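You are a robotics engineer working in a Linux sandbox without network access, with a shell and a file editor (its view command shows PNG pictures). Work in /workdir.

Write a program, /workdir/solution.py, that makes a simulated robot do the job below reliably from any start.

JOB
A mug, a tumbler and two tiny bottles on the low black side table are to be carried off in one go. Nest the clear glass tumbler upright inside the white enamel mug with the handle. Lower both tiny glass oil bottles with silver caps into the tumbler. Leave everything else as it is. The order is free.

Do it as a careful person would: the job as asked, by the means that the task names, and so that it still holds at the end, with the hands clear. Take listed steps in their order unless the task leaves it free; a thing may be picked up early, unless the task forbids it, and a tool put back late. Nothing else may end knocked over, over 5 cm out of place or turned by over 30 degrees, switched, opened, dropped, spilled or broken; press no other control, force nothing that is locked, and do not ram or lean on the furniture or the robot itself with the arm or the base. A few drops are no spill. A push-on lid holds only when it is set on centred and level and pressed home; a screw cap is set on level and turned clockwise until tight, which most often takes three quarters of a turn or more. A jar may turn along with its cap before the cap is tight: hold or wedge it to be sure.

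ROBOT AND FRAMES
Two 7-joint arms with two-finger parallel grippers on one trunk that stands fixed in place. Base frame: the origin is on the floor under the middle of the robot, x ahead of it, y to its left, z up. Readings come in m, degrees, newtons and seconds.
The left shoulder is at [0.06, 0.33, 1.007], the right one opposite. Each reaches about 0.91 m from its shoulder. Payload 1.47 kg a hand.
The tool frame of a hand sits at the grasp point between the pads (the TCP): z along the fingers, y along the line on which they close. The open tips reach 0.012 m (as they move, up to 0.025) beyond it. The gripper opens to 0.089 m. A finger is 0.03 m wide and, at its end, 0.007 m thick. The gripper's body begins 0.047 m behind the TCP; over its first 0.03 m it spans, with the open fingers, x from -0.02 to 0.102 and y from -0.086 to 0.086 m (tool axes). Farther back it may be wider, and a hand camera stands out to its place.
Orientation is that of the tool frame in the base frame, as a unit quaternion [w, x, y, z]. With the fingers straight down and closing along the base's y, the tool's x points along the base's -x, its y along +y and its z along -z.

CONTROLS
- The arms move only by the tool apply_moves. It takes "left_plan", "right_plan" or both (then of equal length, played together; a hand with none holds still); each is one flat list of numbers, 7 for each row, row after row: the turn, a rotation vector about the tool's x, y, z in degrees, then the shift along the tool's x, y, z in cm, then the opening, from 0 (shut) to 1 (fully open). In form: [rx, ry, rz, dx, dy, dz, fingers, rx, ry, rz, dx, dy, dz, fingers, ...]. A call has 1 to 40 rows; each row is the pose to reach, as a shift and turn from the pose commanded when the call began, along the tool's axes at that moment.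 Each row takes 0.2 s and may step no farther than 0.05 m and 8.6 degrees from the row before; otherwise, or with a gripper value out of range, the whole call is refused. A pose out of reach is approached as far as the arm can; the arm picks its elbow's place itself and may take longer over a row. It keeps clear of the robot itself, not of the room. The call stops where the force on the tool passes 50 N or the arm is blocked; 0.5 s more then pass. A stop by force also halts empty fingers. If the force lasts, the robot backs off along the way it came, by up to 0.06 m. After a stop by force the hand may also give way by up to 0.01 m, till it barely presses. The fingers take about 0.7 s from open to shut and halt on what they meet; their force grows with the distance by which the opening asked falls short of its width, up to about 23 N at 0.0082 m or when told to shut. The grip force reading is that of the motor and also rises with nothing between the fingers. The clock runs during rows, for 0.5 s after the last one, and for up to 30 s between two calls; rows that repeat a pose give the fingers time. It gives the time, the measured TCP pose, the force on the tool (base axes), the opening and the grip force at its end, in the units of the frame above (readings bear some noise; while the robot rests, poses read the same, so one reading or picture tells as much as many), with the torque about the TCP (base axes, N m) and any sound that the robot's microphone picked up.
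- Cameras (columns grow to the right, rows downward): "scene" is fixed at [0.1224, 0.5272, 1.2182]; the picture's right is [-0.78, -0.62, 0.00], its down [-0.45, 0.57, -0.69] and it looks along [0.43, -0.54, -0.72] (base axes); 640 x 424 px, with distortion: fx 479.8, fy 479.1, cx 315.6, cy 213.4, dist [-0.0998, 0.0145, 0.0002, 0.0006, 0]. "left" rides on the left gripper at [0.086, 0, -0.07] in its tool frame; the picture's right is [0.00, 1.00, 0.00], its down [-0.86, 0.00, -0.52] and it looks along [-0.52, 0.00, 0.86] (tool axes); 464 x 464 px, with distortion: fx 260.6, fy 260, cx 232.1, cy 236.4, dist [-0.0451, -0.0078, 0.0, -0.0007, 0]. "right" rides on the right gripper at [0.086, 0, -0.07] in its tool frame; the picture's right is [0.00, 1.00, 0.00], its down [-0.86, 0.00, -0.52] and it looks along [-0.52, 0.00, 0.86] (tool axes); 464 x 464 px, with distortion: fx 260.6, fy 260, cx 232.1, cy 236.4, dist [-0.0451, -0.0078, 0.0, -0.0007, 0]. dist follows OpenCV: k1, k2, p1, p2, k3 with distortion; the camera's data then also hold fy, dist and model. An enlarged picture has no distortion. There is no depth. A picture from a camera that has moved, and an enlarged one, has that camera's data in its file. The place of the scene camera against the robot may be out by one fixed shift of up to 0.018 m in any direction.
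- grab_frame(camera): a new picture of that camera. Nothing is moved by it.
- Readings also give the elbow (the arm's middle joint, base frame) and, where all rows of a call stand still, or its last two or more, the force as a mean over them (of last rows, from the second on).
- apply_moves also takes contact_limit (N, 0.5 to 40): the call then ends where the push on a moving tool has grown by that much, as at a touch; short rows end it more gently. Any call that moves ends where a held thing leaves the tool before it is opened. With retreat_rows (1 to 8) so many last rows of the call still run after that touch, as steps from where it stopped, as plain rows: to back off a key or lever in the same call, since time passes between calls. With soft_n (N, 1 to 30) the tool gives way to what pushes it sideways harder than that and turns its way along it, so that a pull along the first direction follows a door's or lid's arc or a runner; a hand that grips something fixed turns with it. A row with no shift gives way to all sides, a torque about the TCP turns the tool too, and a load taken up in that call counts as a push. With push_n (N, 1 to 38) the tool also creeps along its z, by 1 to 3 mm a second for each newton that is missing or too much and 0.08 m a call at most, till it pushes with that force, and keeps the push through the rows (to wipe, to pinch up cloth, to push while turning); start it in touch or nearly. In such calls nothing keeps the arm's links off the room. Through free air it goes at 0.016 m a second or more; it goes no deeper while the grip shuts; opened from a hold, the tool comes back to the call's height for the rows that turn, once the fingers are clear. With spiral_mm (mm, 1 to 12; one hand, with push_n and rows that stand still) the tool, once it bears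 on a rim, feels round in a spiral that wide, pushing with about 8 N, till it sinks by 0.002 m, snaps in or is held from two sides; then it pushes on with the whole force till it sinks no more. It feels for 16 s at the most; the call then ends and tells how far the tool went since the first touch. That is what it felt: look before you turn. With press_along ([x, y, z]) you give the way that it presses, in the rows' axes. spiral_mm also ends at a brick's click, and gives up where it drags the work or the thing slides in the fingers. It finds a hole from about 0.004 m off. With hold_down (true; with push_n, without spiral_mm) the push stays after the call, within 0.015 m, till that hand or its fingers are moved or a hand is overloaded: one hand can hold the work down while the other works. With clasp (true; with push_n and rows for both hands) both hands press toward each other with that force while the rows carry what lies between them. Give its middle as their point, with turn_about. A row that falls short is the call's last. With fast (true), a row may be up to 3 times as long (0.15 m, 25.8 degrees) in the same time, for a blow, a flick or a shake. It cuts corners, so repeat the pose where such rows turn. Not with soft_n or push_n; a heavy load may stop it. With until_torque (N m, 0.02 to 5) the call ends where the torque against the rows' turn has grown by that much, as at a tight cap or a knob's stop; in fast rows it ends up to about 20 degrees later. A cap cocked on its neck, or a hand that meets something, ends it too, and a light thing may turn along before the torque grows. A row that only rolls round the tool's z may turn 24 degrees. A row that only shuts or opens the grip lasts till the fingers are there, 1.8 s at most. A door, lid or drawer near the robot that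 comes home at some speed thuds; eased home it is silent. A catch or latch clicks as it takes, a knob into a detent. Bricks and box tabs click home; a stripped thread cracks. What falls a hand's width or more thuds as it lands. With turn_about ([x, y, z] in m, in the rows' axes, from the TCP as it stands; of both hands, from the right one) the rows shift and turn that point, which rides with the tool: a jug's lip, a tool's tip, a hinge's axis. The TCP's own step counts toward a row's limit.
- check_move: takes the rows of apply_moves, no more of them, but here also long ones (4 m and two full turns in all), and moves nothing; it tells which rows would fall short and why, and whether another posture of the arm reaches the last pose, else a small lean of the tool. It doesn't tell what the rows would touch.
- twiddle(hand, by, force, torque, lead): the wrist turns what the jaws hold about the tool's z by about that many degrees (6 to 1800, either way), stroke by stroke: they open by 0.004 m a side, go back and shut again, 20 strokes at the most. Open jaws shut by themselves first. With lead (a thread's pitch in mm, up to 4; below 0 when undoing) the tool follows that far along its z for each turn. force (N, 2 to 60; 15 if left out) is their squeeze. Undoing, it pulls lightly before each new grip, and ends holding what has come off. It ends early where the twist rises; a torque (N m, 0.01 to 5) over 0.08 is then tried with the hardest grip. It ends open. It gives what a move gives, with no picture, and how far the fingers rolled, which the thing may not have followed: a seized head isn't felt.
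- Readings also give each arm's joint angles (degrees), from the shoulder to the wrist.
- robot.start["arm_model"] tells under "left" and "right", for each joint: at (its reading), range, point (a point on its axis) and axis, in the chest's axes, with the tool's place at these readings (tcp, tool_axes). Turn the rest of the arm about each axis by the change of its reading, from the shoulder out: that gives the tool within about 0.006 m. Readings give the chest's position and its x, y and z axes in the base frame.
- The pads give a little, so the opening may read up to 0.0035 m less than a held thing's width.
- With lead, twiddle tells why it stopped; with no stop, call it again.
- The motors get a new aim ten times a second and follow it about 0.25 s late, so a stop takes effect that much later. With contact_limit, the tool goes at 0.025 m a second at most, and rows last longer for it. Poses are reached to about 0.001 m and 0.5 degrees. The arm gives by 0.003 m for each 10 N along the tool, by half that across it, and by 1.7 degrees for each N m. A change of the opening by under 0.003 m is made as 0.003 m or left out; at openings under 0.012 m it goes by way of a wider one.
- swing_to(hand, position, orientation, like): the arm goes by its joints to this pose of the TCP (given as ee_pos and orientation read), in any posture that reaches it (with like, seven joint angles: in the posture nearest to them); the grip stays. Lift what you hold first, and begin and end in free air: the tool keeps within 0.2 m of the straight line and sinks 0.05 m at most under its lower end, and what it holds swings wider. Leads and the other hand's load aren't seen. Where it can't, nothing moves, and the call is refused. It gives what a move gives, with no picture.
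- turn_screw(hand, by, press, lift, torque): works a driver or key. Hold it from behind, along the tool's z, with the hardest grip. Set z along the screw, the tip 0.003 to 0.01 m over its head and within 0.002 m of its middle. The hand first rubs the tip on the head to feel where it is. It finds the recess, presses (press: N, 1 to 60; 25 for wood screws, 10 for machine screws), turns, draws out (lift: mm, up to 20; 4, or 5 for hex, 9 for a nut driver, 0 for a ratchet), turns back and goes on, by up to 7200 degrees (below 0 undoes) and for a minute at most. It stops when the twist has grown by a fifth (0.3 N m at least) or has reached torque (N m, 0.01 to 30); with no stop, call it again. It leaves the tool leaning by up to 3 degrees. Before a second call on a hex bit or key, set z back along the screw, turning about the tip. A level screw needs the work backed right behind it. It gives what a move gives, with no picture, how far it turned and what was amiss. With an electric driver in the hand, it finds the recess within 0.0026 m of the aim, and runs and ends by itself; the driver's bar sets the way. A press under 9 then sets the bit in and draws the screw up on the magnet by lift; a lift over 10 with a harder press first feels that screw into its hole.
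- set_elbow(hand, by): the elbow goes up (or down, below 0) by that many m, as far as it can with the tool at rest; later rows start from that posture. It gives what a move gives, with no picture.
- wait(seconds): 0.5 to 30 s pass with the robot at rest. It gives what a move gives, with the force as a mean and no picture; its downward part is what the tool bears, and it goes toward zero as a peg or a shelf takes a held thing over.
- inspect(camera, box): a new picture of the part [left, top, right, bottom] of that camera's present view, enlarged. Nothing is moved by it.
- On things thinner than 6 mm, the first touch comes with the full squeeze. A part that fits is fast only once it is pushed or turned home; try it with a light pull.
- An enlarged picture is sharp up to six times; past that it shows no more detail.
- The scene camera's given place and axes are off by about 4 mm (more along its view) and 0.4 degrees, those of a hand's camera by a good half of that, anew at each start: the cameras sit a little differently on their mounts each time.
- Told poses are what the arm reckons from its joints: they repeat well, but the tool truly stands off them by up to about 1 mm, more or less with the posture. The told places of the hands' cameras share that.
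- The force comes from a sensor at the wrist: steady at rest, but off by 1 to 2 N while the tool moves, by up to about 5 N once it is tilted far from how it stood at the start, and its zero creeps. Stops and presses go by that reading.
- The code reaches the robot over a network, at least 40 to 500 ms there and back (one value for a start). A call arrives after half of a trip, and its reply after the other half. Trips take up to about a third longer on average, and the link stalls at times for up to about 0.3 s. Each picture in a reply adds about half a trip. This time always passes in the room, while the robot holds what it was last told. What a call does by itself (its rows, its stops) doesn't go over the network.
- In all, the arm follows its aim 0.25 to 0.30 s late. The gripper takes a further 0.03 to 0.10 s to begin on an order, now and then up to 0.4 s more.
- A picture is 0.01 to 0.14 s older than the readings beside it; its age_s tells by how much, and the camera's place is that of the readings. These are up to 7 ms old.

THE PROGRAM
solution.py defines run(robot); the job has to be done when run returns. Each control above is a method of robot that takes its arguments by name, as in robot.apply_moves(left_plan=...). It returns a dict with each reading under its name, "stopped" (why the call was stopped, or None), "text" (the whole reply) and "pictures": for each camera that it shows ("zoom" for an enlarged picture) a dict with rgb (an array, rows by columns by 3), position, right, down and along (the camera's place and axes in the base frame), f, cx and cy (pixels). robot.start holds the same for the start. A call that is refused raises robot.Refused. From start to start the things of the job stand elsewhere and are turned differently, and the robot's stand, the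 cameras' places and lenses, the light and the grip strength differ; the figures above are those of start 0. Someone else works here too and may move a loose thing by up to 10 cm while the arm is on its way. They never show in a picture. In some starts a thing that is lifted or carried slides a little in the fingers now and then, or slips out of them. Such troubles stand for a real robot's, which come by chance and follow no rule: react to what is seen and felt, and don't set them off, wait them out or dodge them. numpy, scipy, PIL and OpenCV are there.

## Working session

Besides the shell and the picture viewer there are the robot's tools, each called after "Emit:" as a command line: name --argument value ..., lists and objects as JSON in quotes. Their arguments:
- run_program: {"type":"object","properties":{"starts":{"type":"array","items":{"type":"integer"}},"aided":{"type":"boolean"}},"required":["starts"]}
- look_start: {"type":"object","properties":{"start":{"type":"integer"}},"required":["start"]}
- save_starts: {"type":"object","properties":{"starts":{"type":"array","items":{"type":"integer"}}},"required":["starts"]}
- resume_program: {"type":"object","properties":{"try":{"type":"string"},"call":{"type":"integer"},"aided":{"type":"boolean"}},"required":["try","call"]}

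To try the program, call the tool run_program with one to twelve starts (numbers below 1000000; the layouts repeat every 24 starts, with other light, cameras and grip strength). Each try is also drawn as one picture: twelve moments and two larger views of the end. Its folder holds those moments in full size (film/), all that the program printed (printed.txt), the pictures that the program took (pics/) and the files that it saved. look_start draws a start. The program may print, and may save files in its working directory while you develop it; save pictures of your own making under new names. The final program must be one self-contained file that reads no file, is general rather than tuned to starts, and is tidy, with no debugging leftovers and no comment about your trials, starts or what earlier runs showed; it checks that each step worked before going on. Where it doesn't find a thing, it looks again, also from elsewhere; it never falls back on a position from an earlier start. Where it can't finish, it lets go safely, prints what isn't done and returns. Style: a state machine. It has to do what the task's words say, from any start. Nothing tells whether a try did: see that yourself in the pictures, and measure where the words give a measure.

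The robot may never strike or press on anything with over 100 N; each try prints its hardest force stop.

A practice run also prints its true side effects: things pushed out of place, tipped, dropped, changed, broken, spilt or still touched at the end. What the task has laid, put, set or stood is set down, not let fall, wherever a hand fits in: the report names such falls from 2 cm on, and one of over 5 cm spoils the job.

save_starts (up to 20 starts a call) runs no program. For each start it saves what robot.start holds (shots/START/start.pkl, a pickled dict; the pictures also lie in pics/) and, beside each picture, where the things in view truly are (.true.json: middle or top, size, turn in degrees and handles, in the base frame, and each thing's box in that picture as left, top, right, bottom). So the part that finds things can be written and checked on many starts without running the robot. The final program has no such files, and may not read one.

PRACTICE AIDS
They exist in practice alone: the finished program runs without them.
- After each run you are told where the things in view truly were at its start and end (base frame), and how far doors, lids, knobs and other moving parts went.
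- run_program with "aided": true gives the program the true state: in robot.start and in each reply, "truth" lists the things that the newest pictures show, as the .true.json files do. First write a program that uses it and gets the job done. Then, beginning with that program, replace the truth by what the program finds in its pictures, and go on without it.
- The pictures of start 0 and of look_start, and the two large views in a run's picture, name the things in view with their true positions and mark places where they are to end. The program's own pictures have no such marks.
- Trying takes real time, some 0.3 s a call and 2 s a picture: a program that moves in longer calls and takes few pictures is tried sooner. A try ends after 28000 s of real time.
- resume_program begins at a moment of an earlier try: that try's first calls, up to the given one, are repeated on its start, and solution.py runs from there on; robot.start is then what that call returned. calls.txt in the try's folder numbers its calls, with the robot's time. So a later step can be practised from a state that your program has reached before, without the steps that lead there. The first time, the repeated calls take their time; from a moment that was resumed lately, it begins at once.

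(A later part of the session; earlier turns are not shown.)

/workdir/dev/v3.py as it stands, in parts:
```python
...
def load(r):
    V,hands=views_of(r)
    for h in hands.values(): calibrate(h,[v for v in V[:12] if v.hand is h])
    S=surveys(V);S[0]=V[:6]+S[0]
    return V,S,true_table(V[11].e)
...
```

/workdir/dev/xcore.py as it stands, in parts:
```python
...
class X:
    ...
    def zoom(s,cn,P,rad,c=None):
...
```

Emit:
run_program --starts '[361,362,364,366,368,370,372,375,377,379,381,382]' --aided false

```text
start 361: the program ran to its end; ended at 425 s after 240 calls; force stops 0; side effects: none; picture: runs/044_start361/film.png
truly, at the start (base frame, m): tumbler middle [0.397, 0.197, 0.496], turned 56.0 degrees; enamel mug middle [0.421, 0.47, 0.49], turned 135.0 degrees; small oil bottle middle [0.647, 0.06, 0.461], turned -135.0 degrees; small oil bottle middle [0.629, 0.099, 0.47], turned -135.0 degrees; mixer channel one fader middle [0.676, -0.064, 0.786], slid to 0.045 (shut 0.0, open 0.06); mixer channel two fader middle [0.695, -0.083, 0.786], slid to 0.045 (shut 0.0, open 0.06); mixer channel one mute key middle [0.705, -0.035, 0.793], slid to -0.0 (shut 0.0, open 0.002); mixer channel three fader middle [0.684, -0.133, 0.773], slid to -0.0 (shut 0.0, open 0.06); mixer channel two mute key middle [0.724, -0.054, 0.793], slid to -0.0 (shut 0.0, open 0.002); mixer channel one pan knob middle [0.723, -0.016, 0.81], turned to -0.0 degrees (shut -135.0, open 135.0); mixer channel four fader middle [0.704, -0.152, 0.773], slid to -0.0 (shut 0.0, open 0.06); mixer channel two pan knob middle [0.743, -0.036, 0.81], turned to -0.0 degrees (shut -135.0, open 135.0); mixer channel three mute key middle [0.744, -0.074, 0.793], slid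 to -0.0 (shut 0.0, open 0.002); mixer channel one bass knob middle [0.747, 0.007, 0.82], turned to -0.0 degrees (shut -135.0, open 135.0); mixer channel three pan knob middle [0.762, -0.055, 0.81], turned to -0.0 degrees (shut -135.0, open 135.0); mixer channel five fader middle [0.723, -0.172, 0.773], slid to -0.0 (shut 0.0, open 0.06)
truly, at the end (base frame, m): tumbler middle [0.431, 0.459, 0.518], turned 56.0 degrees; enamel mug middle [0.421, 0.47, 0.49], turned 133.0 degrees; small oil bottle middle [0.436, 0.441, 0.495], turned 170.0 degrees; small oil bottle middle [0.427, 0.476, 0.504], turned -105.0 degrees; floor lamp middle [0.24, 0.651, 0.904], turned -45.0 degrees; oil bottle cap middle [0.427, 0.476, 0.529], turned -105.0 degrees
truly, parts that move: mixer channel one fader slides from 0 (shut) to 60 (open) mm: 45 at the start, 45 to 45 on the way, 45 at the end; mixer channel two fader slides from 0 (shut) to 60 (open) mm: 45 at the start, 45 to 45 on the way, 45 at the end; mixer channel one mute key slides from 0 (shut) to 2 (open) mm: -0 at the start, -0 to -0 on the way, -0 at the end; mixer channel three fader slides from 0 (shut) to 60 (open) mm: -0 at the start, -0 to -0 on the way, -0 at the end; mixer channel two mute key slides from 0 (shut) to 2 (open) mm: -0 at the start, -0 to -0 on the way, -0 at the end; mixer channel one pan knob turns from -135 (shut) to 135 (open) degrees: -0 at the start, -0 to -0 on the way, -0 at the end; mixer channel four fader slides from 0 (shut) to 60 (open) mm: -0 at the start, -0 to -0 on the way, -0 at the end; mixer channel two pan knob turns from -135 (shut) to 135 (open) degrees: -0 at the start, -0 to -0 on the way, -0 at the end
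The tumbler is nested in the mug and both bottles are in the tumbler.

start 362: the program ran to its end; ended at 504 s after 347 calls; force stops 0; side effects: none; picture: runs/044_start362/film.png
truly, at the start (base frame, m): tumbler middle [0.498, 0.102, 0.496], turned -133.0 degrees; enamel mug middle [0.456, 0.294, 0.49], turned 135.0 degrees; small oil bottle middle [0.682, -0.117, 0.461], turned -135.0 degrees; small oil bottle middle [0.665, -0.078, 0.47], turned -135.0 degrees; mixer channel one fader middle [0.711, -0.24, 0.786], slid to 0.045 (shut 0.0, open 0.06); mixer channel one mute key middle [0.74, -0.212, 0.793], slid to -0.0 (shut 0.0, open 0.002); mixer channel one pan knob middle [0.759, -0.193, 0.81], turned to -0.0 degrees (shut -135.0, open 135.0); mixer channel one bass knob middle [0.782, -0.17, 0.82], turned to -0.0 degrees (shut -135.0, open 135.0); mixer channel two mute key middle [0.76, -0.231, 0.793], slid to -0.0 (shut 0.0, open 0.002); mixer channel two pan knob middle [0.778, -0.212, 0.81], turned to -0.0 degrees (shut -135.0, open 135.0); mixer channel one mid knob middle [0.805, -0.146, 0.83], turned to -0.0 degrees (shut -135.0, open 135.0); mixer channel three mute key middle [0.779, -0.25, 0.793], slid to -0.0 (shut 0.0, open 0.002); mixer channel three fader middle [0.72, -0.31, 0.773], slid to -0.0 (shut 0.0, open 0.06); mixer channel three pan knob middle [0.798, -0.232, 0.81], turned to -0.0 degrees (shut -135.0, open 135.0); mixer channel one treble knob middle [0.829, -0.123, 0.841], turned to -0.0 degrees (shut -135.0, open 135.0); mixer channel four mute key middle [0.798, -0.27, 0.793], slid to -0.0 (shut 0.0, open 0.002)
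truly, at the end (base frame, m): tumbler middle [0.468, 0.282, 0.518], turned -118.0 degrees; enamel mug middle [0.456, 0.292, 0.49], turned 140.0 degrees; small oil bottle middle [0.482, 0.274, 0.495], turned -42.0 degrees; small oil bottle middle [0.452, 0.292, 0.504], turned -15.0 degrees; floor lamp middle [0.276, 0.474, 0.904], turned -45.0 degrees; oil bottle cap middle [0.452, 0.292, 0.529], turned -15.0 degrees
truly, parts that move: mixer channel one fader slides from 0 (shut) to 60 (open) mm: 45 at the start, 45 to 45 on the way, 45 at the end; mixer channel one mute key slides from 0 (shut) to 2 (open) mm: -0 at the start, -0 to -0 on the way, -0 at the end; mixer channel one pan knob turns from -135 (shut) to 135 (open) degrees: -0 at the start, -0 to -0 on the way, -0 at the end; mixer channel one bass knob turns from -135 (shut) to 135 (open) degrees: -0 at the start, -0 to -0 on the way, -0 at the end; mixer channel two mute key slides from 0 (shut) to 2 (open) mm: -0 at the start, -0 to -0 on the way, -0 at the end; mixer channel two pan knob turns from -135 (shut) to 135 (open) degrees: -0 at the start, -0 to -0 on the way, -0 at the end; mixer channel one mid knob turns from -135 (shut) to 135 (open) degrees: -0 at the start, -0 to -0 on the way, -0 at the end; mixer channel three mute key slides from 0 (shut) to 2 (open) mm: -0 at the start, -0 to -0 on the way, -0 at the end
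The tumbler is nested in the mug and both bottles are in the tumbler.

start 364: the program ran to its end; ended at 476 s after 311 calls; force stops 0; side effects: none; picture: runs/044_start364/film.png
truly, at the start (base frame, m): tumbler middle [0.396, 0.044, 0.496], turned 147.0 degrees; enamel mug middle [0.456, 0.294, 0.49], turned 135.0 degrees; small oil bottle middle [0.682, -0.117, 0.461], turned -135.0 degrees; small oil bottle middle [0.665, -0.078, 0.47], turned -135.0 degrees; mixer channel one fader middle [0.711, -0.24, 0.786], slid to 0.045 (shut 0.0, open 0.06); mixer channel one mute key middle [0.74, -0.212, 0.793], slid to -0.0 (shut 0.0, open 0.002); mixer channel one pan knob middle [0.759, -0.193, 0.81], turned to -0.0 degrees (shut -135.0, open 135.0); mixer channel two mute key middle [0.76, -0.231, 0.793], slid to -0.0 (shut 0.0, open 0.002); hand cream tube middle [0.543, -0.018, 0.553], turned -75.0 degrees; mixer channel one bass knob middle [0.782, -0.17, 0.82], turned to -0.0 degrees (shut -135.0, open 135.0); mixer channel two pan knob middle [0.778, -0.212, 0.81], turned to -0.0 degrees (shut -135.0, open 135.0); wire head massager middle [0.726, -0.04, 0.585], turned -135.0 degrees; floor lamp middle [0.276, 0.474, 0.904], turned -45.0 degrees; mixer channel one mid knob middle [0.805, -0.146, 0.83], turned to -0.0 degrees (shut -135.0, open 135.0); mixer channel two bass knob middle [0.801, -0.189, 0.82], turned to -0.0 degrees (shut -135.0, open 135.0); mixer channel two mid knob middle [0.825, -0.166, 0.83], turned to -0.0 degrees (shut -135.0, open 135.0)
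truly, at the end (base frame, m): tumbler middle [0.466, 0.282, 0.518], turned 136.0 degrees; enamel mug middle [0.455, 0.292, 0.49], turned 136.0 degrees; small oil bottle middle [0.479, 0.277, 0.495], turned -116.0 degrees; small oil bottle middle [0.449, 0.285, 0.504], turned -30.0 degrees; floor lamp middle [0.276, 0.474, 0.904], turned -45.0 degrees; oil bottle cap middle [0.449, 0.285, 0.529], turned -30.0 degrees
truly, parts that move: mixer channel one fader slides from 0 (shut) to 60 (open) mm: 45 at the start, 45 to 45 on the way, 45 at the end; mixer channel one mute key slides from 0 (shut) to 2 (open) mm: -0 at the start, -0 to -0 on the way, -0 at the end; mixer channel one pan knob turns from -135 (shut) to 135 (open) degrees: -0 at the start, -0 to -0 on the way, -0 at the end; mixer channel two mute key slides from 0 (shut) to 2 (open) mm: -0 at the start, -0 to -0 on the way, -0 at the end; mixer channel one bass knob turns from -135 (shut) to 135 (open) degrees: -0 at the start, -0 to -0 on the way, -0 at the end; mixer channel two pan knob turns from -135 (shut) to 135 (open) degrees: -0 at the start, -0 to -0 on the way, -0 at the end; mixer channel one mid knob turns from -135 (shut) to 135 (open) degrees: -0 at the start, -0 to -0 on the way, -0 at the end; mixer channel two bass knob turns from -135 (shut) to 135 (open) degrees: -0 at the start, -0 to -0 on the way, -0 at the end
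The tumbler is nested in the mug and both bottles are in the tumbler.

start 366: the program ran to its end; ended at 336 s after 228 calls; force stops 0; side effects: none; picture: runs/044_start366/film.png
truly, at the start (base frame, m): tumbler middle [0.323, 0.255, 0.496], turned 117.0 degrees; enamel mug middle [0.385, 0.506, 0.49], turned 135.0 degrees; small oil bottle middle [0.612, 0.096, 0.461], turned -135.0 degrees; small oil bottle middle [0.594, 0.134, 0.47], turned -135.0 degrees; mixer channel one fader middle [0.641, -0.028, 0.786], slid to 0.045 (shut 0.0, open 0.06); mixer channel one mute key middle [0.669, 0.001, 0.793], slid to -0.0 (shut 0.0, open 0.002); mixer channel one pan knob middle [0.688, 0.019, 0.81], turned to -0.0 degrees (shut -135.0, open 135.0); mixer channel two fader middle [0.66, -0.048, 0.786], slid to 0.045 (shut 0.0, open 0.06); mixer channel two mute key middle [0.689, -0.019, 0.793], slid to -0.0 (shut 0.0, open 0.002); mixer channel two pan knob middle [0.707, 0.0, 0.81], turned to -0.0 degrees (shut -135.0, open 135.0); mixer channel one bass knob middle [0.711, 0.042, 0.82], turned to -0.0 degrees (shut -135.0, open 135.0); mixer channel three mute key middle [0.708, -0.038, 0.793], slid to -0.0 (shut 0.0, open 0.002); mixer channel three fader middle [0.649, -0.098, 0.773], slid to -0.0 (shut 0.0, open 0.06); mixer channel three pan knob middle [0.727, -0.02, 0.81], turned to -0.0 degrees (shut -135.0, open 135.0); mixer channel two bass knob middle [0.731, 0.023, 0.82], turned to -0.0 degrees (shut -135.0, open 135.0); mixer channel one mid knob middle [0.734, 0.066, 0.83], turned to -0.0 degrees (shut -135.0, open 135.0)
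truly, at the end (base frame, m): tumbler middle [0.398, 0.496, 0.518], turned 159.0 degrees; enamel mug middle [0.387, 0.507, 0.49], turned 134.0 degrees; small oil bottle middle [0.403, 0.479, 0.495], turned -118.0 degrees; small oil bottle middle [0.394, 0.511, 0.504], turned -119.0 degrees; floor lamp middle [0.205, 0.686, 0.904], turned -45.0 degrees; phone handset middle [0.622, 0.39, 0.586], turned -47.0 degrees; hand cream tube middle [0.472, 0.194, 0.553], turned -75.0 degrees
truly, parts that move: mixer channel one fader slides from 0 (shut) to 60 (open) mm: 45 at the start, 45 to 45 on the way, 45 at the end; mixer channel one mute key slides from 0 (shut) to 2 (open) mm: -0 at the start, -0 to -0 on the way, -0 at the end; mixer channel one pan knob turns from -135 (shut) to 135 (open) degrees: -0 at the start, -0 to -0 on the way, -0 at the end; mixer channel two fader slides from 0 (shut) to 60 (open) mm: 45 at the start, 45 to 45 on the way, 45 at the end; mixer channel two mute key slides from 0 (shut) to 2 (open) mm: -0 at the start, -0 to -0 on the way, -0 at the end; mixer channel two pan knob turns from -135 (shut) to 135 (open) degrees: -0 at the start, -0 to -0 on the way, -0 at the end; mixer channel one bass knob turns from -135 (shut) to 135 (open) degrees: -0 at the start, -0 to -0 on the way, -0 at the end; mixer channel three mute key slides from 0 (shut) to 2 (open) mm: -0 at the start, -0 to -0 on the way, -0 at the end
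The tumbler is nested in the mug and both bottles are in the tumbler.

start 368: the program ran to its end; ended at 435 s after 275 calls; force stops 0; side effects: none; picture: runs/044_start368/film.png
truly, at the start (base frame, m): tumbler middle [0.53, 0.212, 0.496], turned -31.0 degrees; enamel mug middle [0.491, 0.4, 0.49], turned 135.0 degrees; small oil bottle middle [0.718, -0.01, 0.461], turned -135.0 degrees; small oil bottle middle [0.7, 0.028, 0.47], turned -135.0 degrees; wire head massager middle [0.762, 0.066, 0.585], turned -135.0 degrees; floor lamp middle [0.311, 0.58, 0.904], turned -45.0 degrees; oil bottle cap middle [0.7, 0.028, 0.495], turned -135.0 degrees; hand cream tube middle [0.578, 0.088, 0.553], turned -75.0 degrees; oil bottle cap middle [0.718, -0.01, 0.475], turned -135.0 degrees; hand cream cap middle [0.578, 0.088, 0.462], turned -75.0 degrees; memory stick middle [0.44, 0.269, 0.454], turned -25.0 degrees; cable marker middle [0.424, 0.248, 0.452], turned -115.0 degrees; desk phone hash key middle [0.779, 0.166, 0.506], slid to -0.0 (shut 0.0, open 0.002); desk phone nine key middle [0.79, 0.176, 0.522], slid to -0.0 (shut 0.0, open 0.002); desk phone six key middle [0.8, 0.186, 0.537], slid to -0.0 (shut 0.0, open 0.002); desk phone three key middle [0.81, 0.195, 0.553], slid to -0.0 (shut 0.0, open 0.002)
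truly, at the end (base frame, m): tumbler middle [0.502, 0.39, 0.518], turned 58.0 degrees; enamel mug middle [0.491, 0.401, 0.49], turned 135.0 degrees; small oil bottle middle [0.516, 0.397, 0.495], turned -130.0 degrees; small oil bottle middle [0.489, 0.377, 0.504], turned -120.0 degrees; floor lamp middle [0.311, 0.58, 0.904], turned -45.0 degrees; oil bottle cap middle [0.489, 0.377, 0.529], turned -120.0 degrees
truly, parts that move: desk phone hash key slides from 0 (shut) to 2 (open) mm: -0 at the start, -0 to -0 on the way, -0 at the end; desk phone nine key slides from 0 (shut) to 2 (open) mm: -0 at the start, -0 to -0 on the way, -0 at the end; desk phone six key slides from 0 (shut) to 2 (open) mm: -0 at the start, -0 to -0 on the way, -0 at the end; desk phone three key slides from 0 (shut) to 2 (open) mm: -0 at the start, -0 to -0 on the way, -0 at the end; desk phone zero key slides from 0 (shut) to 2 (open) mm: -0 at the start, -0 to -0 on the way, -0 at the end; desk phone eight key slides from 0 (shut) to 2 (open) mm: -0 at the start, -0 to -0 on the way, -0 at the end; mixer channel two fader slides from 0 (shut) to 60 (open) mm: 45 at the start, 45 to 45 on the way, 45 at the end; mixer channel one fader slides from 0 (shut) to 60 (open) mm: 45 at the start, 45 to 45 on the way, 45 at the end
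approach: the tumbler is not where it was
The tumbler is nested in the mug and both bottles are in the tumbler.

start 370: the program ran to its end; ended at 531 s after 315 calls; force stops 0; side effects: none; picture: runs/044_start370/film.png
truly, at the start (base frame, m): tumbler middle [0.266, 0.17, 0.496], turned 121.0 degrees; enamel mug middle [0.35, 0.4, 0.49], turned 135.0 degrees; small oil bottle middle [0.576, -0.01, 0.461], turned -135.0 degrees; small oil bottle middle [0.559, 0.028, 0.47], turned -135.0 degrees; mixer channel one fader middle [0.605, -0.134, 0.786], slid to 0.045 (shut 0.0, open 0.06); wire head massager middle [0.62, 0.066, 0.585], turned -135.0 degrees; mixer channel three fader middle [0.614, -0.204, 0.773], slid to -0.0 (shut 0.0, open 0.06); mixer channel four fader middle [0.633, -0.223, 0.773], slid to -0.0 (shut 0.0, open 0.06); hand cream tube middle [0.437, 0.088, 0.553], turned -75.0 degrees; phone handset middle [0.587, 0.284, 0.586], turned -47.0 degrees; oil bottle cap middle [0.559, 0.028, 0.495], turned -135.0 degrees; oil bottle cap middle [0.576, -0.01, 0.475], turned -135.0 degrees; floor lamp middle [0.17, 0.58, 0.904], turned -45.0 degrees; memory stick middle [0.299, 0.269, 0.454], turned -25.0 degrees; cable marker middle [0.283, 0.248, 0.452], turned -115.0 degrees; handset cord middle [0.476, 0.302, 0.462]
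truly, at the end (base frame, m): tumbler middle [0.361, 0.389, 0.518], turned 83.0 degrees; enamel mug middle [0.35, 0.399, 0.49], turned 135.0 degrees; small oil bottle middle [0.361, 0.372, 0.495], turned -158.0 degrees; small oil bottle middle [0.364, 0.407, 0.504], turned -104.0 degrees; floor lamp middle [0.17, 0.58, 0.904], turned -45.0 degrees; wall calendar middle [0.628, 0.481, 1.22], its own corners [[0.431, 0.68, 0.777], [0.827, 0.284, 0.777], [0.826, 0.283, 1.662], [0.43, 0.679, 1.662]], 3% lying open; phone handset middle [0.587, 0.284, 0.586], turned -47.0 degrees; oil bottle cap middle [0.364, 0.407, 0.529], turned -104.0 degrees; oil bottle cap middle [0.361, 0.372, 0.509], turned -158.0 degrees
truly, parts that move: mixer channel one fader slides from 0 (shut) to 60 (open) mm: 45 at the start, 45 to 45 on the way, 45 at the end; mixer channel three fader slides from 0 (shut) to 60 (open) mm: -0 at the start, -0 to -0 on the way, -0 at the end; mixer channel four fader slides from 0 (shut) to 60 (open) mm: -0 at the start, -0 to -0 on the way, -0 at the end; desk phone three key slides from 0 (shut) to 2 (open) mm: -0 at the start, -0 to -0 on the way, -0 at the end; desk phone hold key slides from 0 (shut) to 2 (open) mm: -0 at the start, -0 to -0 on the way, -0 at the end; desk phone six key slides from 0 (shut) to 2 (open) mm: -0 at the start, -0 to -0 on the way, -0 at the end; desk phone two key slides from 0 (shut) to 2 (open) mm: -0 at the start, -0 to -0 on the way, -0 at the end; mixer channel one pan knob turns from -135 (shut) to 135 (open) degrees: -0 at the start, -0 to -0 on the way, -0 at the end
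The tumbler is nested in the mug and both bottles are in the tumbler.

start 372: the program ran to its end; ended at 505 s after 264 calls; force stops 0; side effects: none; picture: runs/044_start372/film.png
truly, at the start (base frame, m): tumbler middle [0.495, 0.116, 0.496], turned -95.0 degrees; enamel mug middle [0.456, 0.294, 0.49], turned 135.0 degrees; small oil bottle middle [0.682, -0.117, 0.461], turned -135.0 degrees; small oil bottle middle [0.665, -0.078, 0.47], turned -135.0 degrees; mixer channel one fader middle [0.711, -0.24, 0.786], slid to 0.045 (shut 0.0, open 0.06); mixer channel one mute key middle [0.74, -0.212, 0.793], slid to -0.0 (shut 0.0, open 0.002); mixer channel two fader middle [0.731, -0.26, 0.786], slid to 0.045 (shut 0.0, open 0.06); mixer channel three fader middle [0.72, -0.31, 0.773], slid to -0.0 (shut 0.0, open 0.06); mixer channel one pan knob middle [0.759, -0.193, 0.81], turned to -0.0 degrees (shut -135.0, open 135.0); mixer channel two mute key middle [0.76, -0.231, 0.793], slid to -0.0 (shut 0.0, open 0.002); mixer channel two pan knob middle [0.778, -0.212, 0.81], turned to -0.0 degrees (shut -135.0, open 135.0); mixer channel four fader middle [0.739, -0.329, 0.773], slid to -0.0 (shut 0.0, open 0.06); mixer channel one bass knob middle [0.782, -0.17, 0.82], turned to -0.0 degrees (shut -135.0, open 135.0); mixer channel three mute key middle [0.779, -0.25, 0.793], slid to -0.0 (shut 0.0, open 0.002); mixer channel three pan knob middle [0.798, -0.232, 0.81], turned to -0.0 degrees (shut -135.0, open 135.0); mixer channel two bass knob middle [0.801, -0.189, 0.82], turned to -0.0 degrees (shut -135.0, open 135.0)
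truly, at the end (base frame, m): tumbler middle [0.468, 0.282, 0.518], turned -94.0 degrees; enamel mug middle [0.457, 0.292, 0.49], turned 138.0 degrees; small oil bottle middle [0.481, 0.295, 0.495], turned -24.0 degrees; small oil bottle middle [0.46, 0.268, 0.504], turned -89.0 degrees; floor lamp middle [0.276, 0.474, 0.904], turned -45.0 degrees; oil bottle cap middle [0.46, 0.268, 0.529], turned -89.0 degrees
truly, parts that move: mixer channel one fader slides from 0 (shut) to 60 (open) mm: 45 at the start, 45 to 45 on the way, 45 at the end; mixer channel one mute key slides from 0 (shut) to 2 (open) mm: -0 at the start, -0 to -0 on the way, -0 at the end; mixer channel two fader slides from 0 (shut) to 60 (open) mm: 45 at the start, 45 to 45 on the way, 45 at the end; mixer channel three fader slides from 0 (shut) to 60 (open) mm: -0 at the start, -0 to -0 on the way, -0 at the end; mixer channel one pan knob turns from -135 (shut) to 135 (open) degrees: -0 at the start, -0 to -0 on the way, -0 at the end; mixer channel two mute key slides from 0 (shut) to 2 (open) mm: -0 at the start, -0 to -0 on the way, -0 at the end; mixer channel two pan knob turns from -135 (shut) to 135 (open) degrees: -0 at the start, -0 to -0 on the way, -0 at the end; mixer channel four fader slides from 0 (shut) to 60 (open) mm: -0 at the start, -0 to -0 on the way, -0 at the end
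approach: the tumbler is not where it was
The tumbler is nested in the mug and both bottles are in the tumbler.

start 375: the program ran to its end; ended at 562 s after 379 calls; force stops 0; side effects: none; picture: runs/044_start375/film.png
truly, at the start (base frame, m): tumbler middle [0.262, 0.181, 0.496], turned -139.0 degrees; enamel mug middle [0.35, 0.4, 0.49], turned 135.0 degrees; small oil bottle middle [0.576, -0.011, 0.461], turned -135.0 degrees; small oil bottle middle [0.559, 0.028, 0.47], turned -135.0 degrees; mixer channel one fader middle [0.605, -0.134, 0.786], slid to 0.045 (shut 0.0, open 0.06); mixer channel one mute key middle [0.634, -0.106, 0.793], slid to -0.0 (shut 0.0, open 0.002); mixer channel one pan knob middle [0.653, -0.087, 0.81], turned to -0.0 degrees (shut -135.0, open 135.0); mixer channel two fader middle [0.625, -0.154, 0.786], slid to 0.045 (shut 0.0, open 0.06); mixer channel two mute key middle [0.653, -0.125, 0.793], slid to -0.0 (shut 0.0, open 0.002); mixer channel one bass knob middle [0.676, -0.064, 0.82], turned to -0.0 degrees (shut -135.0, open 135.0); mixer channel two pan knob middle [0.672, -0.106, 0.81], turned to -0.0 degrees (shut -135.0, open 135.0); wire head massager middle [0.62, 0.066, 0.585], turned -135.0 degrees; mixer channel three fader middle [0.614, -0.204, 0.773], slid to -0.0 (shut 0.0, open 0.06); mixer channel one mid knob middle [0.699, -0.04, 0.83], turned to -0.0 degrees (shut -135.0, open 135.0); hand cream tube middle [0.437, 0.088, 0.553], turned -75.0 degrees; oil bottle cap middle [0.559, 0.028, 0.495], turned -135.0 degrees
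truly, at the end (base frame, m): tumbler middle [0.36, 0.391, 0.518], turned -119.0 degrees; enamel mug middle [0.349, 0.401, 0.49], turned 138.0 degrees; small oil bottle middle [0.375, 0.396, 0.495], turned -99.0 degrees; small oil bottle middle [0.344, 0.384, 0.504], turned -59.0 degrees; floor lamp middle [0.17, 0.58, 0.904], turned -45.0 degrees; phone handset middle [0.587, 0.284, 0.586], turned -47.0 degrees; oil bottle cap middle [0.344, 0.384, 0.529], turned -59.0 degrees; oil bottle cap middle [0.375, 0.396, 0.509], turned -99.0 degrees
truly, parts that move: mixer channel one fader slides from 0 (shut) to 60 (open) mm: 45 at the start, 45 to 45 on the way, 45 at the end; mixer channel one mute key slides from 0 (shut) to 2 (open) mm: -0 at the start, -0 to -0 on the way, -0 at the end; mixer channel one pan knob turns from -135 (shut) to 135 (open) degrees: -0 at the start, -0 to -0 on the way, -0 at the end; mixer channel two fader slides from 0 (shut) to 60 (open) mm: 45 at the start, 45 to 45 on the way, 45 at the end; mixer channel two mute key slides from 0 (shut) to 2 (open) mm: -0 at the start, -0 to -0 on the way, -0 at the end; mixer channel one bass knob turns from -135 (shut) to 135 (open) degrees: -0 at the start, -0 to -0 on the way, -0 at the end; mixer channel two pan knob turns from -135 (shut) to 135 (open) degrees: -0 at the start, -0 to -0 on the way, -0 at the end; mixer channel three fader slides from 0 (shut) to 60 (open) mm: -0 at the start, -0 to -0 on the way, -0 at the end
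approach: the tumbler is not where it was
The tumbler is nested in the mug and both bottles are in the tumbler.

start 377: the program ran to its end; ended at 414 s after 250 calls; force stops 0; side effects: none; picture: runs/044_start377/film.png
truly, at the start (base frame, m): tumbler middle [0.428, 0.3, 0.496], turned -32.0 degrees; enamel mug middle [0.385, 0.506, 0.49], turned 135.0 degrees; small oil bottle middle [0.612, 0.096, 0.461], turned -135.0 degrees; small oil bottle middle [0.594, 0.134, 0.47], turned -135.0 degrees; mixer channel one fader middle [0.641, -0.028, 0.786], slid to 0.045 (shut 0.0, open 0.06); mixer channel one mute key middle [0.669, 0.001, 0.793], slid to -0.0 (shut 0.0, open 0.002); mixer channel one pan knob middle [0.688, 0.019, 0.81], turned to -0.0 degrees (shut -135.0, open 135.0); mixer channel two fader middle [0.66, -0.048, 0.786], slid to 0.045 (shut 0.0, open 0.06); mixer channel two mute key middle [0.689, -0.019, 0.793], slid to -0.0 (shut 0.0, open 0.002); mixer channel one bass knob middle [0.711, 0.042, 0.82], turned to -0.0 degrees (shut -135.0, open 135.0); mixer channel two pan knob middle [0.707, 0.0, 0.81], turned to -0.0 degrees (shut -135.0, open 135.0); mixer channel three fader middle [0.649, -0.098, 0.773], slid to -0.0 (shut 0.0, open 0.06); mixer channel one mid knob middle [0.734, 0.066, 0.83], turned to -0.0 degrees (shut -135.0, open 135.0); mixer channel two bass knob middle [0.731, 0.023, 0.82], turned to -0.0 degrees (shut -135.0, open 135.0); mixer channel three mute key middle [0.708, -0.038, 0.793], slid to -0.0 (shut 0.0, open 0.002); mixer channel three pan knob middle [0.727, -0.02, 0.81], turned to -0.0 degrees (shut -135.0, open 135.0)
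truly, at the end (base frame, m): tumbler middle [0.393, 0.495, 0.518], turned -20.0 degrees; enamel mug middle [0.383, 0.506, 0.49], turned 134.0 degrees; small oil bottle middle [0.396, 0.478, 0.495], turned -118.0 degrees; small oil bottle middle [0.387, 0.514, 0.504], turned -105.0 degrees; floor lamp middle [0.205, 0.686, 0.904], turned -45.0 degrees; phone handset middle [0.623, 0.39, 0.586], turned -47.0 degrees; hand cream tube middle [0.472, 0.194, 0.553], turned -75.0 degrees
truly, parts that move: mixer channel one fader slides from 0 (shut) to 60 (open) mm: 45 at the start, 45 to 45 on the way, 45 at the end; mixer channel one mute key slides from 0 (shut) to 2 (open) mm: -0 at the start, -0 to -0 on the way, -0 at the end; mixer channel one pan knob turns from -135 (shut) to 135 (open) degrees: -0 at the start, -0 to -0 on the way, -0 at the end; mixer channel two fader slides from 0 (shut) to 60 (open) mm: 45 at the start, 45 to 45 on the way, 45 at the end; mixer channel two mute key slides from 0 (shut) to 2 (open) mm: -0 at the start, -0 to -0 on the way, -0 at the end; mixer channel one bass knob turns from -135 (shut) to 135 (open) degrees: -0 at the start, -0 to -0 on the way, -0 at the end; mixer channel two pan knob turns from -135 (shut) to 135 (open) degrees: -0 at the start, -0 to -0 on the way, -0 at the end; mixer channel three fader slides from 0 (shut) to 60 (open) mm: -0 at the start, -0 to -0 on the way, -0 at the end
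The tumbler is nested in the mug and both bottles are in the tumbler.

start 379: the program ran to its end; ended at 519 s after 356 calls; force stops 0; side effects: none; picture: runs/044_start379/film.png
truly, at the start (base frame, m): tumbler middle [0.317, 0.129, 0.496], turned -99.0 degrees; enamel mug middle [0.35, 0.4, 0.49], turned 135.0 degrees; small oil bottle middle [0.576, -0.01, 0.461], turned -135.0 degrees; small oil bottle middle [0.559, 0.028, 0.47], turned -135.0 degrees; mixer channel one fader middle [0.605, -0.134, 0.786], slid to 0.045 (shut 0.0, open 0.06); mixer channel one mute key middle [0.634, -0.106, 0.793], slid to -0.0 (shut 0.0, open 0.002); mixer channel one pan knob middle [0.653, -0.087, 0.81], turned to -0.0 degrees (shut -135.0, open 135.0); mixer channel two fader middle [0.625, -0.154, 0.786], slid to 0.045 (shut 0.0, open 0.06); mixer channel one bass knob middle [0.676, -0.064, 0.82], turned to -0.0 degrees (shut -135.0, open 135.0); mixer channel two mute key middle [0.653, -0.125, 0.793], slid to -0.0 (shut 0.0, open 0.002); mixer channel two pan knob middle [0.672, -0.106, 0.81], turned to -0.0 degrees (shut -135.0, open 135.0); mixer channel one mid knob middle [0.699, -0.04, 0.83], turned to -0.0 degrees (shut -135.0, open 135.0); mixer channel two bass knob middle [0.695, -0.083, 0.82], turned to -0.0 degrees (shut -135.0, open 135.0); mixer channel three fader middle [0.614, -0.204, 0.773], slid to -0.0 (shut 0.0, open 0.06); mixer channel three mute key middle [0.673, -0.144, 0.793], slid to -0.0 (shut 0.0, open 0.002); mixer channel three pan knob middle [0.691, -0.126, 0.81], turned to -0.0 degrees (shut -135.0, open 135.0)
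truly, at the end (base frame, m): tumbler middle [0.36, 0.384, 0.517], turned -44.0 degrees; enamel mug middle [0.349, 0.395, 0.49], turned 136.0 degrees; small oil bottle middle [0.362, 0.368, 0.495], turned -44.0 degrees; small oil bottle middle [0.361, 0.401, 0.503], turned -86.0 degrees; floor lamp middle [0.17, 0.58, 0.904], turned -45.0 degrees; wall calendar middle [0.628, 0.481, 1.22], its own corners [[0.431, 0.68, 0.777], [0.827, 0.284, 0.777], [0.826, 0.283, 1.662], [0.43, 0.679, 1.662]], 3% lying open; phone handset middle [0.587, 0.284, 0.586], turned -47.0 degrees; oil bottle cap middle [0.361, 0.401, 0.529], turned -86.0 degrees; mixer channel three fader middle [0.614, -0.204, 0.773], slid to -0.0 (shut 0.0, open 0.06); mixer channel four fader middle [0.633, -0.223, 0.773], slid to -0.0 (shut 0.0, open 0.06); mixer channel five fader middle [0.653, -0.242, 0.773], slid to -0.0 (shut 0.0, open 0.06); oil bottle cap middle [0.362, 0.368, 0.509], turned -44.0 degrees
truly, parts that move: mixer channel one fader slides from 0 (shut) to 60 (open) mm: 45 at the start, 45 to 45 on the way, 45 at the end; mixer channel one mute key slides from 0 (shut) to 2 (open) mm: -0 at the start, -0 to -0 on the way, -0 at the end; mixer channel one pan knob turns from -135 (shut) to 135 (open) degrees: -0 at the start, -0 to -0 on the way, -0 at the end; mixer channel two fader slides from 0 (shut) to 60 (open) mm: 45 at the start, 45 to 45 on the way, 45 at the end; mixer channel one bass knob turns from -135 (shut) to 135 (open) degrees: -0 at the start, -0 to -0 on the way, -0 at the end; mixer channel two mute key slides from 0 (shut) to 2 (open) mm: -0 at the start, -0 to -0 on the way, -0 at the end; mixer channel two pan knob turns from -135 (shut) to 135 (open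) degrees: -0 at the start, -0 to -0 on the way, -0 at the end; mixer channel one mid knob turns from -135 (shut) to 135 (open) degrees: -0 at the start, -0 to -0 on the way, -0 at the end
The tumbler is nested in the mug and both bottles are in the tumbler.

start 381: the program ran to its end; ended at 427 s after 296 calls; force stops 0; side effects: none; picture: runs/044_start381/film.png
truly, at the start (base frame, m): tumbler middle [0.418, 0.032, 0.496], turned 175.0 degrees; enamel mug middle [0.456, 0.294, 0.49], turned 135.0 degrees; small oil bottle middle [0.682, -0.117, 0.461], turned -135.0 degrees; small oil bottle middle [0.665, -0.078, 0.47], turned -135.0 degrees; mixer channel one fader middle [0.711, -0.24, 0.786], slid to 0.045 (shut 0.0, open 0.06); mixer channel two fader middle [0.731, -0.26, 0.786], slid to 0.045 (shut 0.0, open 0.06); mixer channel three fader middle [0.72, -0.31, 0.773], slid to -0.0 (shut 0.0, open 0.06); mixer channel one mute key middle [0.74, -0.212, 0.793], slid to -0.0 (shut 0.0, open 0.002); mixer channel two mute key middle [0.76, -0.231, 0.793], slid to -0.0 (shut 0.0, open 0.002); mixer channel four fader middle [0.739, -0.329, 0.773], slid to -0.0 (shut 0.0, open 0.06); mixer channel two pan knob middle [0.778, -0.212, 0.81], turned to -0.0 degrees (shut -135.0, open 135.0); mixer channel five fader middle [0.759, -0.349, 0.773], slid to -0.0 (shut 0.0, open 0.06); mixer channel two bass knob middle [0.801, -0.189, 0.82], turned to -0.0 degrees (shut -135.0, open 135.0); mixer channel six fader middle [0.778, -0.368, 0.773], slid to -0.0 (shut 0.0, open 0.06); mixer channel two mid knob middle [0.825, -0.166, 0.83], turned to -0.0 degrees (shut -135.0, open 135.0); mixer channel two treble knob middle [0.848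, -0.143, 0.841], turned to -0.0 degrees (shut -135.0, open 135.0)
truly, at the end (base frame, m): tumbler middle [0.468, 0.282, 0.518], turned -149.0 degrees; enamel mug middle [0.457, 0.293, 0.49], turned 134.0 degrees; small oil bottle middle [0.482, 0.277, 0.495], turned -26.0 degrees; small oil bottle middle [0.449, 0.287, 0.504], turned -46.0 degrees; floor lamp middle [0.276, 0.474, 0.904], turned -45.0 degrees; oil bottle cap middle [0.449, 0.287, 0.529], turned -46.0 degrees
truly, parts that move: mixer channel one fader slides from 0 (shut) to 60 (open) mm: 45 at the start, 45 to 45 on the way, 45 at the end; mixer channel two fader slides from 0 (shut) to 60 (open) mm: 45 at the start, 45 to 45 on the way, 45 at the end; mixer channel three fader slides from 0 (shut) to 60 (open) mm: -0 at the start, -0 to -0 on the way, -0 at the end; mixer channel one mute key slides from 0 (shut) to 2 (open) mm: -0 at the start, -0 to -0 on the way, -0 at the end; mixer channel two mute key slides from 0 (shut) to 2 (open) mm: -0 at the start, -0 to -0 on the way, -0 at the end; mixer channel four fader slides from 0 (shut) to 60 (open) mm: -0 at the start, -0 to -0 on the way, -0 at the end; mixer channel two pan knob turns from -135 (shut) to 135 (open) degrees: -0 at the start, -0 to -0 on the way, -0 at the end; mixer channel five fader slides from 0 (shut) to 60 (open) mm: -0 at the start, -0 to -0 on the way, -0 at the end
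The tumbler is nested in the mug and both bottles are in the tumbler.

start 382: the program ran to its end; ended at 525 s after 374 calls; force stops 0; side effects: none; picture: runs/044_start382/film.png
truly, at the start (base frame, m): tumbler middle [0.481, 0.083, 0.496], turned 15.0 degrees; enamel mug middle [0.456, 0.293, 0.49], turned 135.0 degrees; small oil bottle middle [0.682, -0.117, 0.461], turned -135.0 degrees; small oil bottle middle [0.665, -0.078, 0.47], turned -135.0 degrees; mixer channel one fader middle [0.711, -0.241, 0.786], slid to 0.045 (shut 0.0, open 0.06); mixer channel one pan knob middle [0.759, -0.193, 0.81], turned to -0.0 degrees (shut -135.0, open 135.0); mixer channel two fader middle [0.731, -0.26, 0.786], slid to 0.045 (shut 0.0, open 0.06); mixer channel one bass knob middle [0.782, -0.17, 0.82], turned to -0.0 degrees (shut -135.0, open 135.0); mixer channel two pan knob middle [0.778, -0.213, 0.81], turned to -0.0 degrees (shut -135.0, open 135.0); mixer channel three fader middle [0.72, -0.31, 0.773], slid to -0.0 (shut 0.0, open 0.06); mixer channel one mid knob middle [0.805, -0.147, 0.83], turned to -0.0 degrees (shut -135.0, open 135.0); mixer channel two bass knob middle [0.801, -0.189, 0.82], turned to -0.0 degrees (shut -135.0, open 135.0); mixer channel three pan knob middle [0.798, -0.232, 0.81], turned to -0.0 degrees (shut -135.0, open 135.0); mixer channel four fader middle [0.739, -0.329, 0.773], slid to -0.0 (shut 0.0, open 0.06); mixer channel two mid knob middle [0.825, -0.166, 0.83], turned to -0.0 degrees (shut -135.0, open 135.0); mixer channel three bass knob middle [0.821, -0.209, 0.82], turned to -0.0 degrees (shut -135.0, open 135.0)
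truly, at the end (base frame, m): tumbler middle [0.466, 0.282, 0.518], turned 7.0 degrees; enamel mug middle [0.456, 0.293, 0.49], turned 136.0 degrees; small oil bottle middle [0.484, 0.282, 0.495], turned -12.0 degrees; small oil bottle middle [0.449, 0.283, 0.504], turned -31.0 degrees; floor lamp middle [0.276, 0.474, 0.904], turned -45.0 degrees; oil bottle cap middle [0.449, 0.283, 0.529], turned -31.0 degrees
truly, parts that move: mixer channel one fader slides from 0 (shut) to 60 (open) mm: 45 at the start, 45 to 45 on the way, 45 at the end; mixer channel one pan knob turns from -135 (shut) to 135 (open) degrees: -0 at the start, -0 to -0 on the way, -0 at the end; mixer channel two fader slides from 0 (shut) to 60 (open) mm: 45 at the start, 45 to 45 on the way, 45 at the end; mixer channel one bass knob turns from -135 (shut) to 135 (open) degrees: -0 at the start, -0 to -0 on the way, -0 at the end; mixer channel two pan knob turns from -135 (shut) to 135 (open) degrees: -0 at the start, -0 to -0 on the way, -0 at the end; mixer channel three fader slides from 0 (shut) to 60 (open) mm: -0 at the start, -0 to -0 on the way, -0 at the end; mixer channel one mid knob turns from -135 (shut) to 135 (open) degrees: -0 at the start, -0 to -0 on the way, -0 at the end; mixer channel two bass knob turns from -135 (shut) to 135 (open) degrees: -0 at the start, -0 to -0 on the way, -0 at the end
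approach: the tumbler is not where it was
The tumbler is nested in the mug and both bottles are in the tumbler.
```

```bash
cd /workdir; ls runs/044_start368/film; python3 - <<'EOF'
from PIL import Image, ImageDraw
import glob
im=Image.new('RGB',(4*400,4*300))
for r,s in enumerate((368,372,375,382)):
    F=sorted(glob.glob(f'runs/044_start{s}/film/*'))
    F=[f for f in F if f.endswith('png') or f.endswith('jpg')]
    for c,k in enumerate((0,2,3,11)):
        p=Image.open(F[k]).convert('RGB');w,h=p.size
        p=p.crop((int(w*0.15),int(h*0.25),int(w*0.8),h)).resize((400,300),Image.LANCZOS).point(lambda v:int(255*(v/255)**0.7))
        ImageDraw.Draw(p).text((4,4),f'{s} {F[k].split("/")[-1]}',fill=(255,255,0));im.paste(p,(c*400,r*300))
im.save('/tmp/moved.png')
EOF
cmp solution.py dev/solution_044.py && cmp solution.py runs/044_start382/solution.py && echo same; cat runs/044_*/printed.txt | sort | uniq -c
```

```text
00_0s.png
01_25s.png
02_52s.png
03_68s.png
04_94s.png
05_122s.png
06_156s.png
07_194s.png
08_243s.png
09_286s.png
10_359s.png
11_435s.png
same
     12 The tumbler is nested in the mug and both bottles are in the tumbler.
      4 approach: the tumbler is not where it was
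```

View /tmp/moved.png

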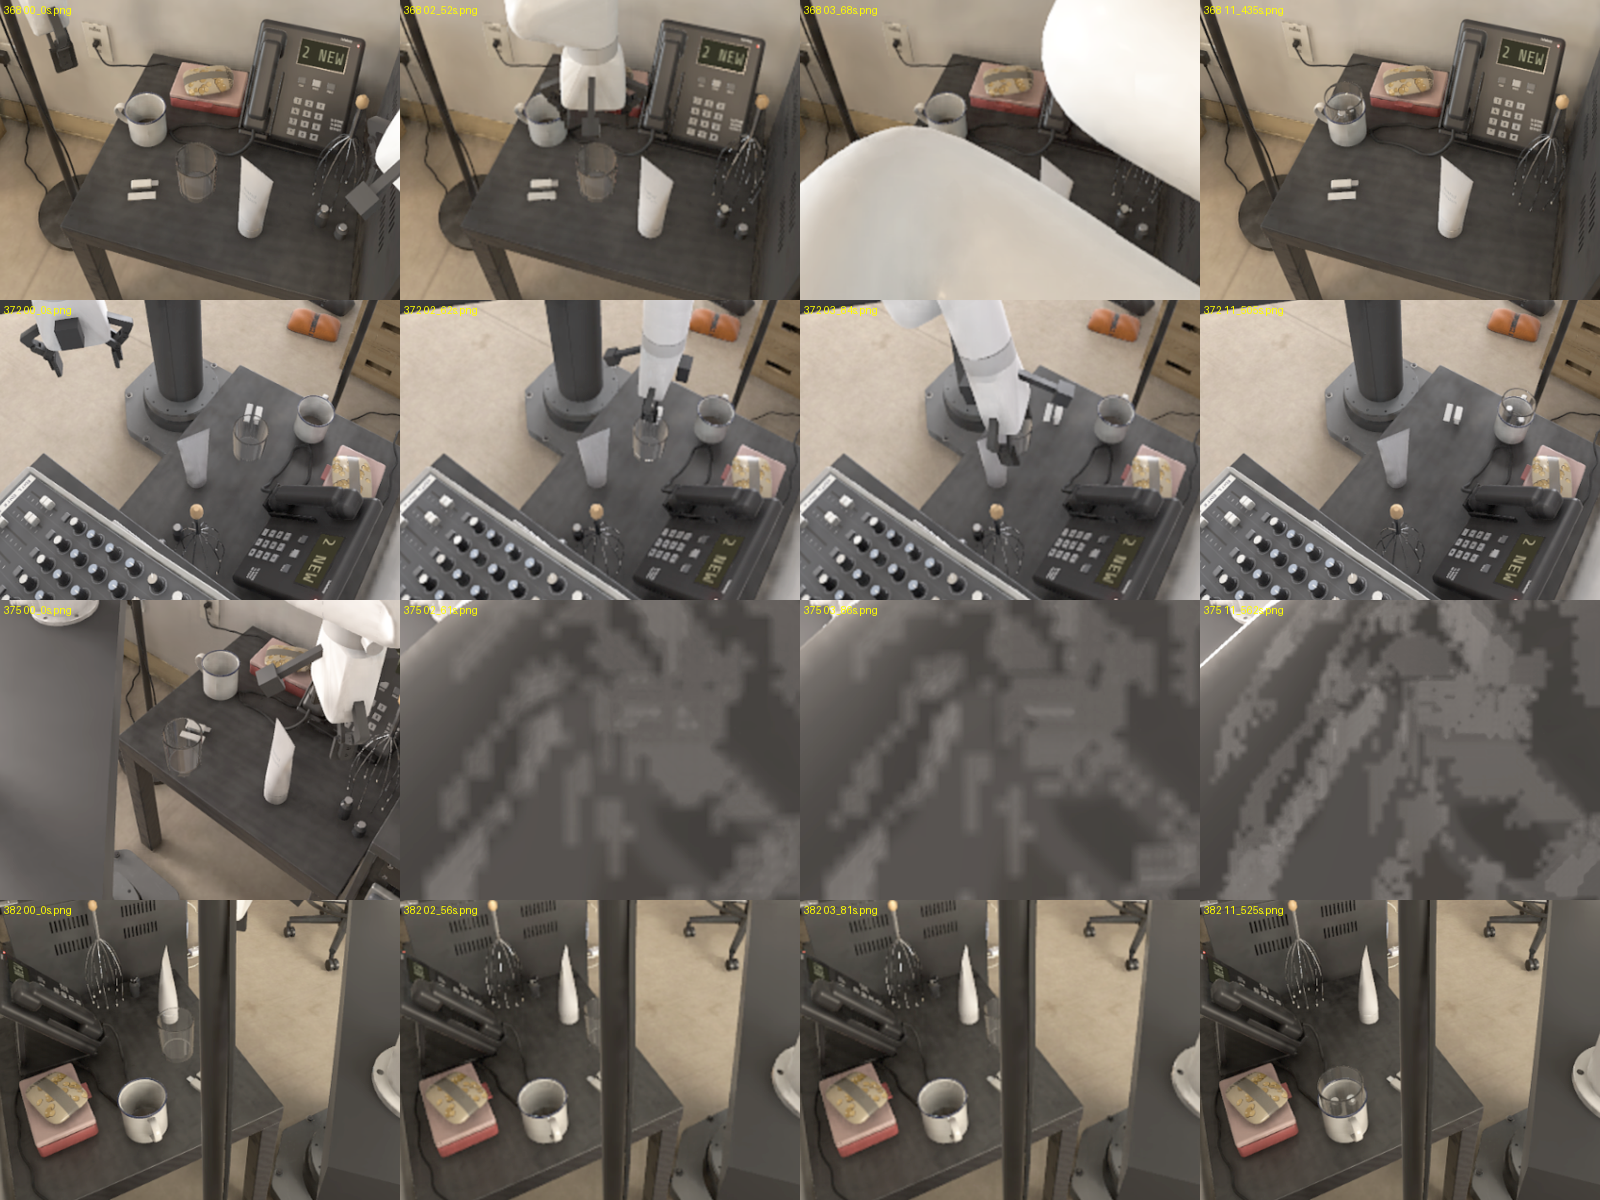

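```bash
cd /workdir; python3 - <<'EOF'
from PIL import Image, ImageDraw
import glob,json
im=Image.new('RGB',(4*380,2*380))
for r,s in enumerate((368,375)):
    F=sorted(glob.glob(f'runs/044_start{s}/pics/*zoom.png'))
    for c,f in enumerate((F[0],F[1],F[-2],F[-1])):
        p=Image.open(f).convert('RGB').resize((380,380)).point(lambda v:int(255*(v/255)**0.7))
        pos=json.load(open(f[:-3]+'json'))['position']
        ImageDraw.Draw(p).text((4,4),f'{s} {f.split("/")[-1]} cam {pos}',fill=(255,255,0));im.paste(p,(c*380,r*380))
im.save('/tmp/moved2.png')
EOF
```

```text
(no output)
```

View /tmp/moved2.png

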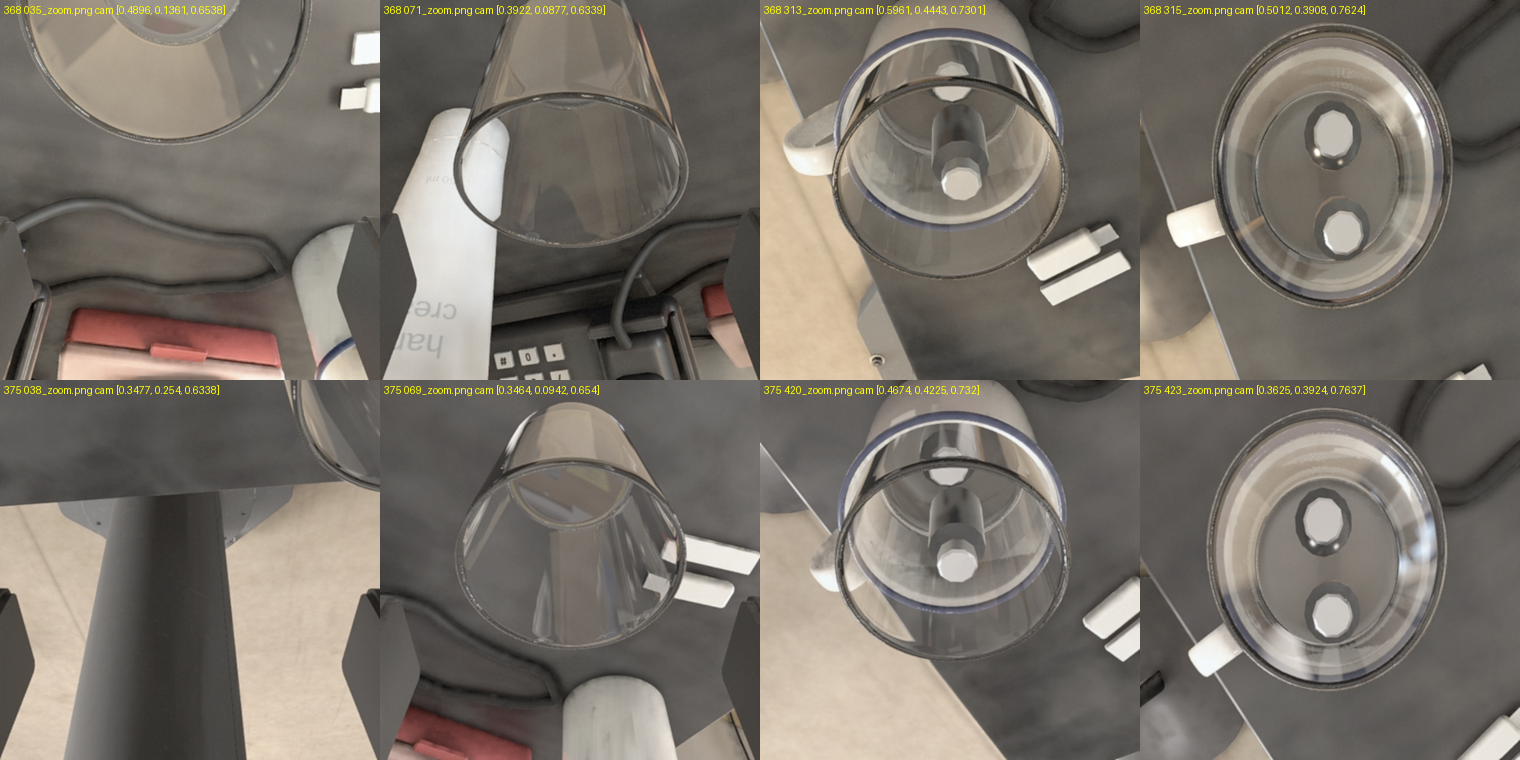

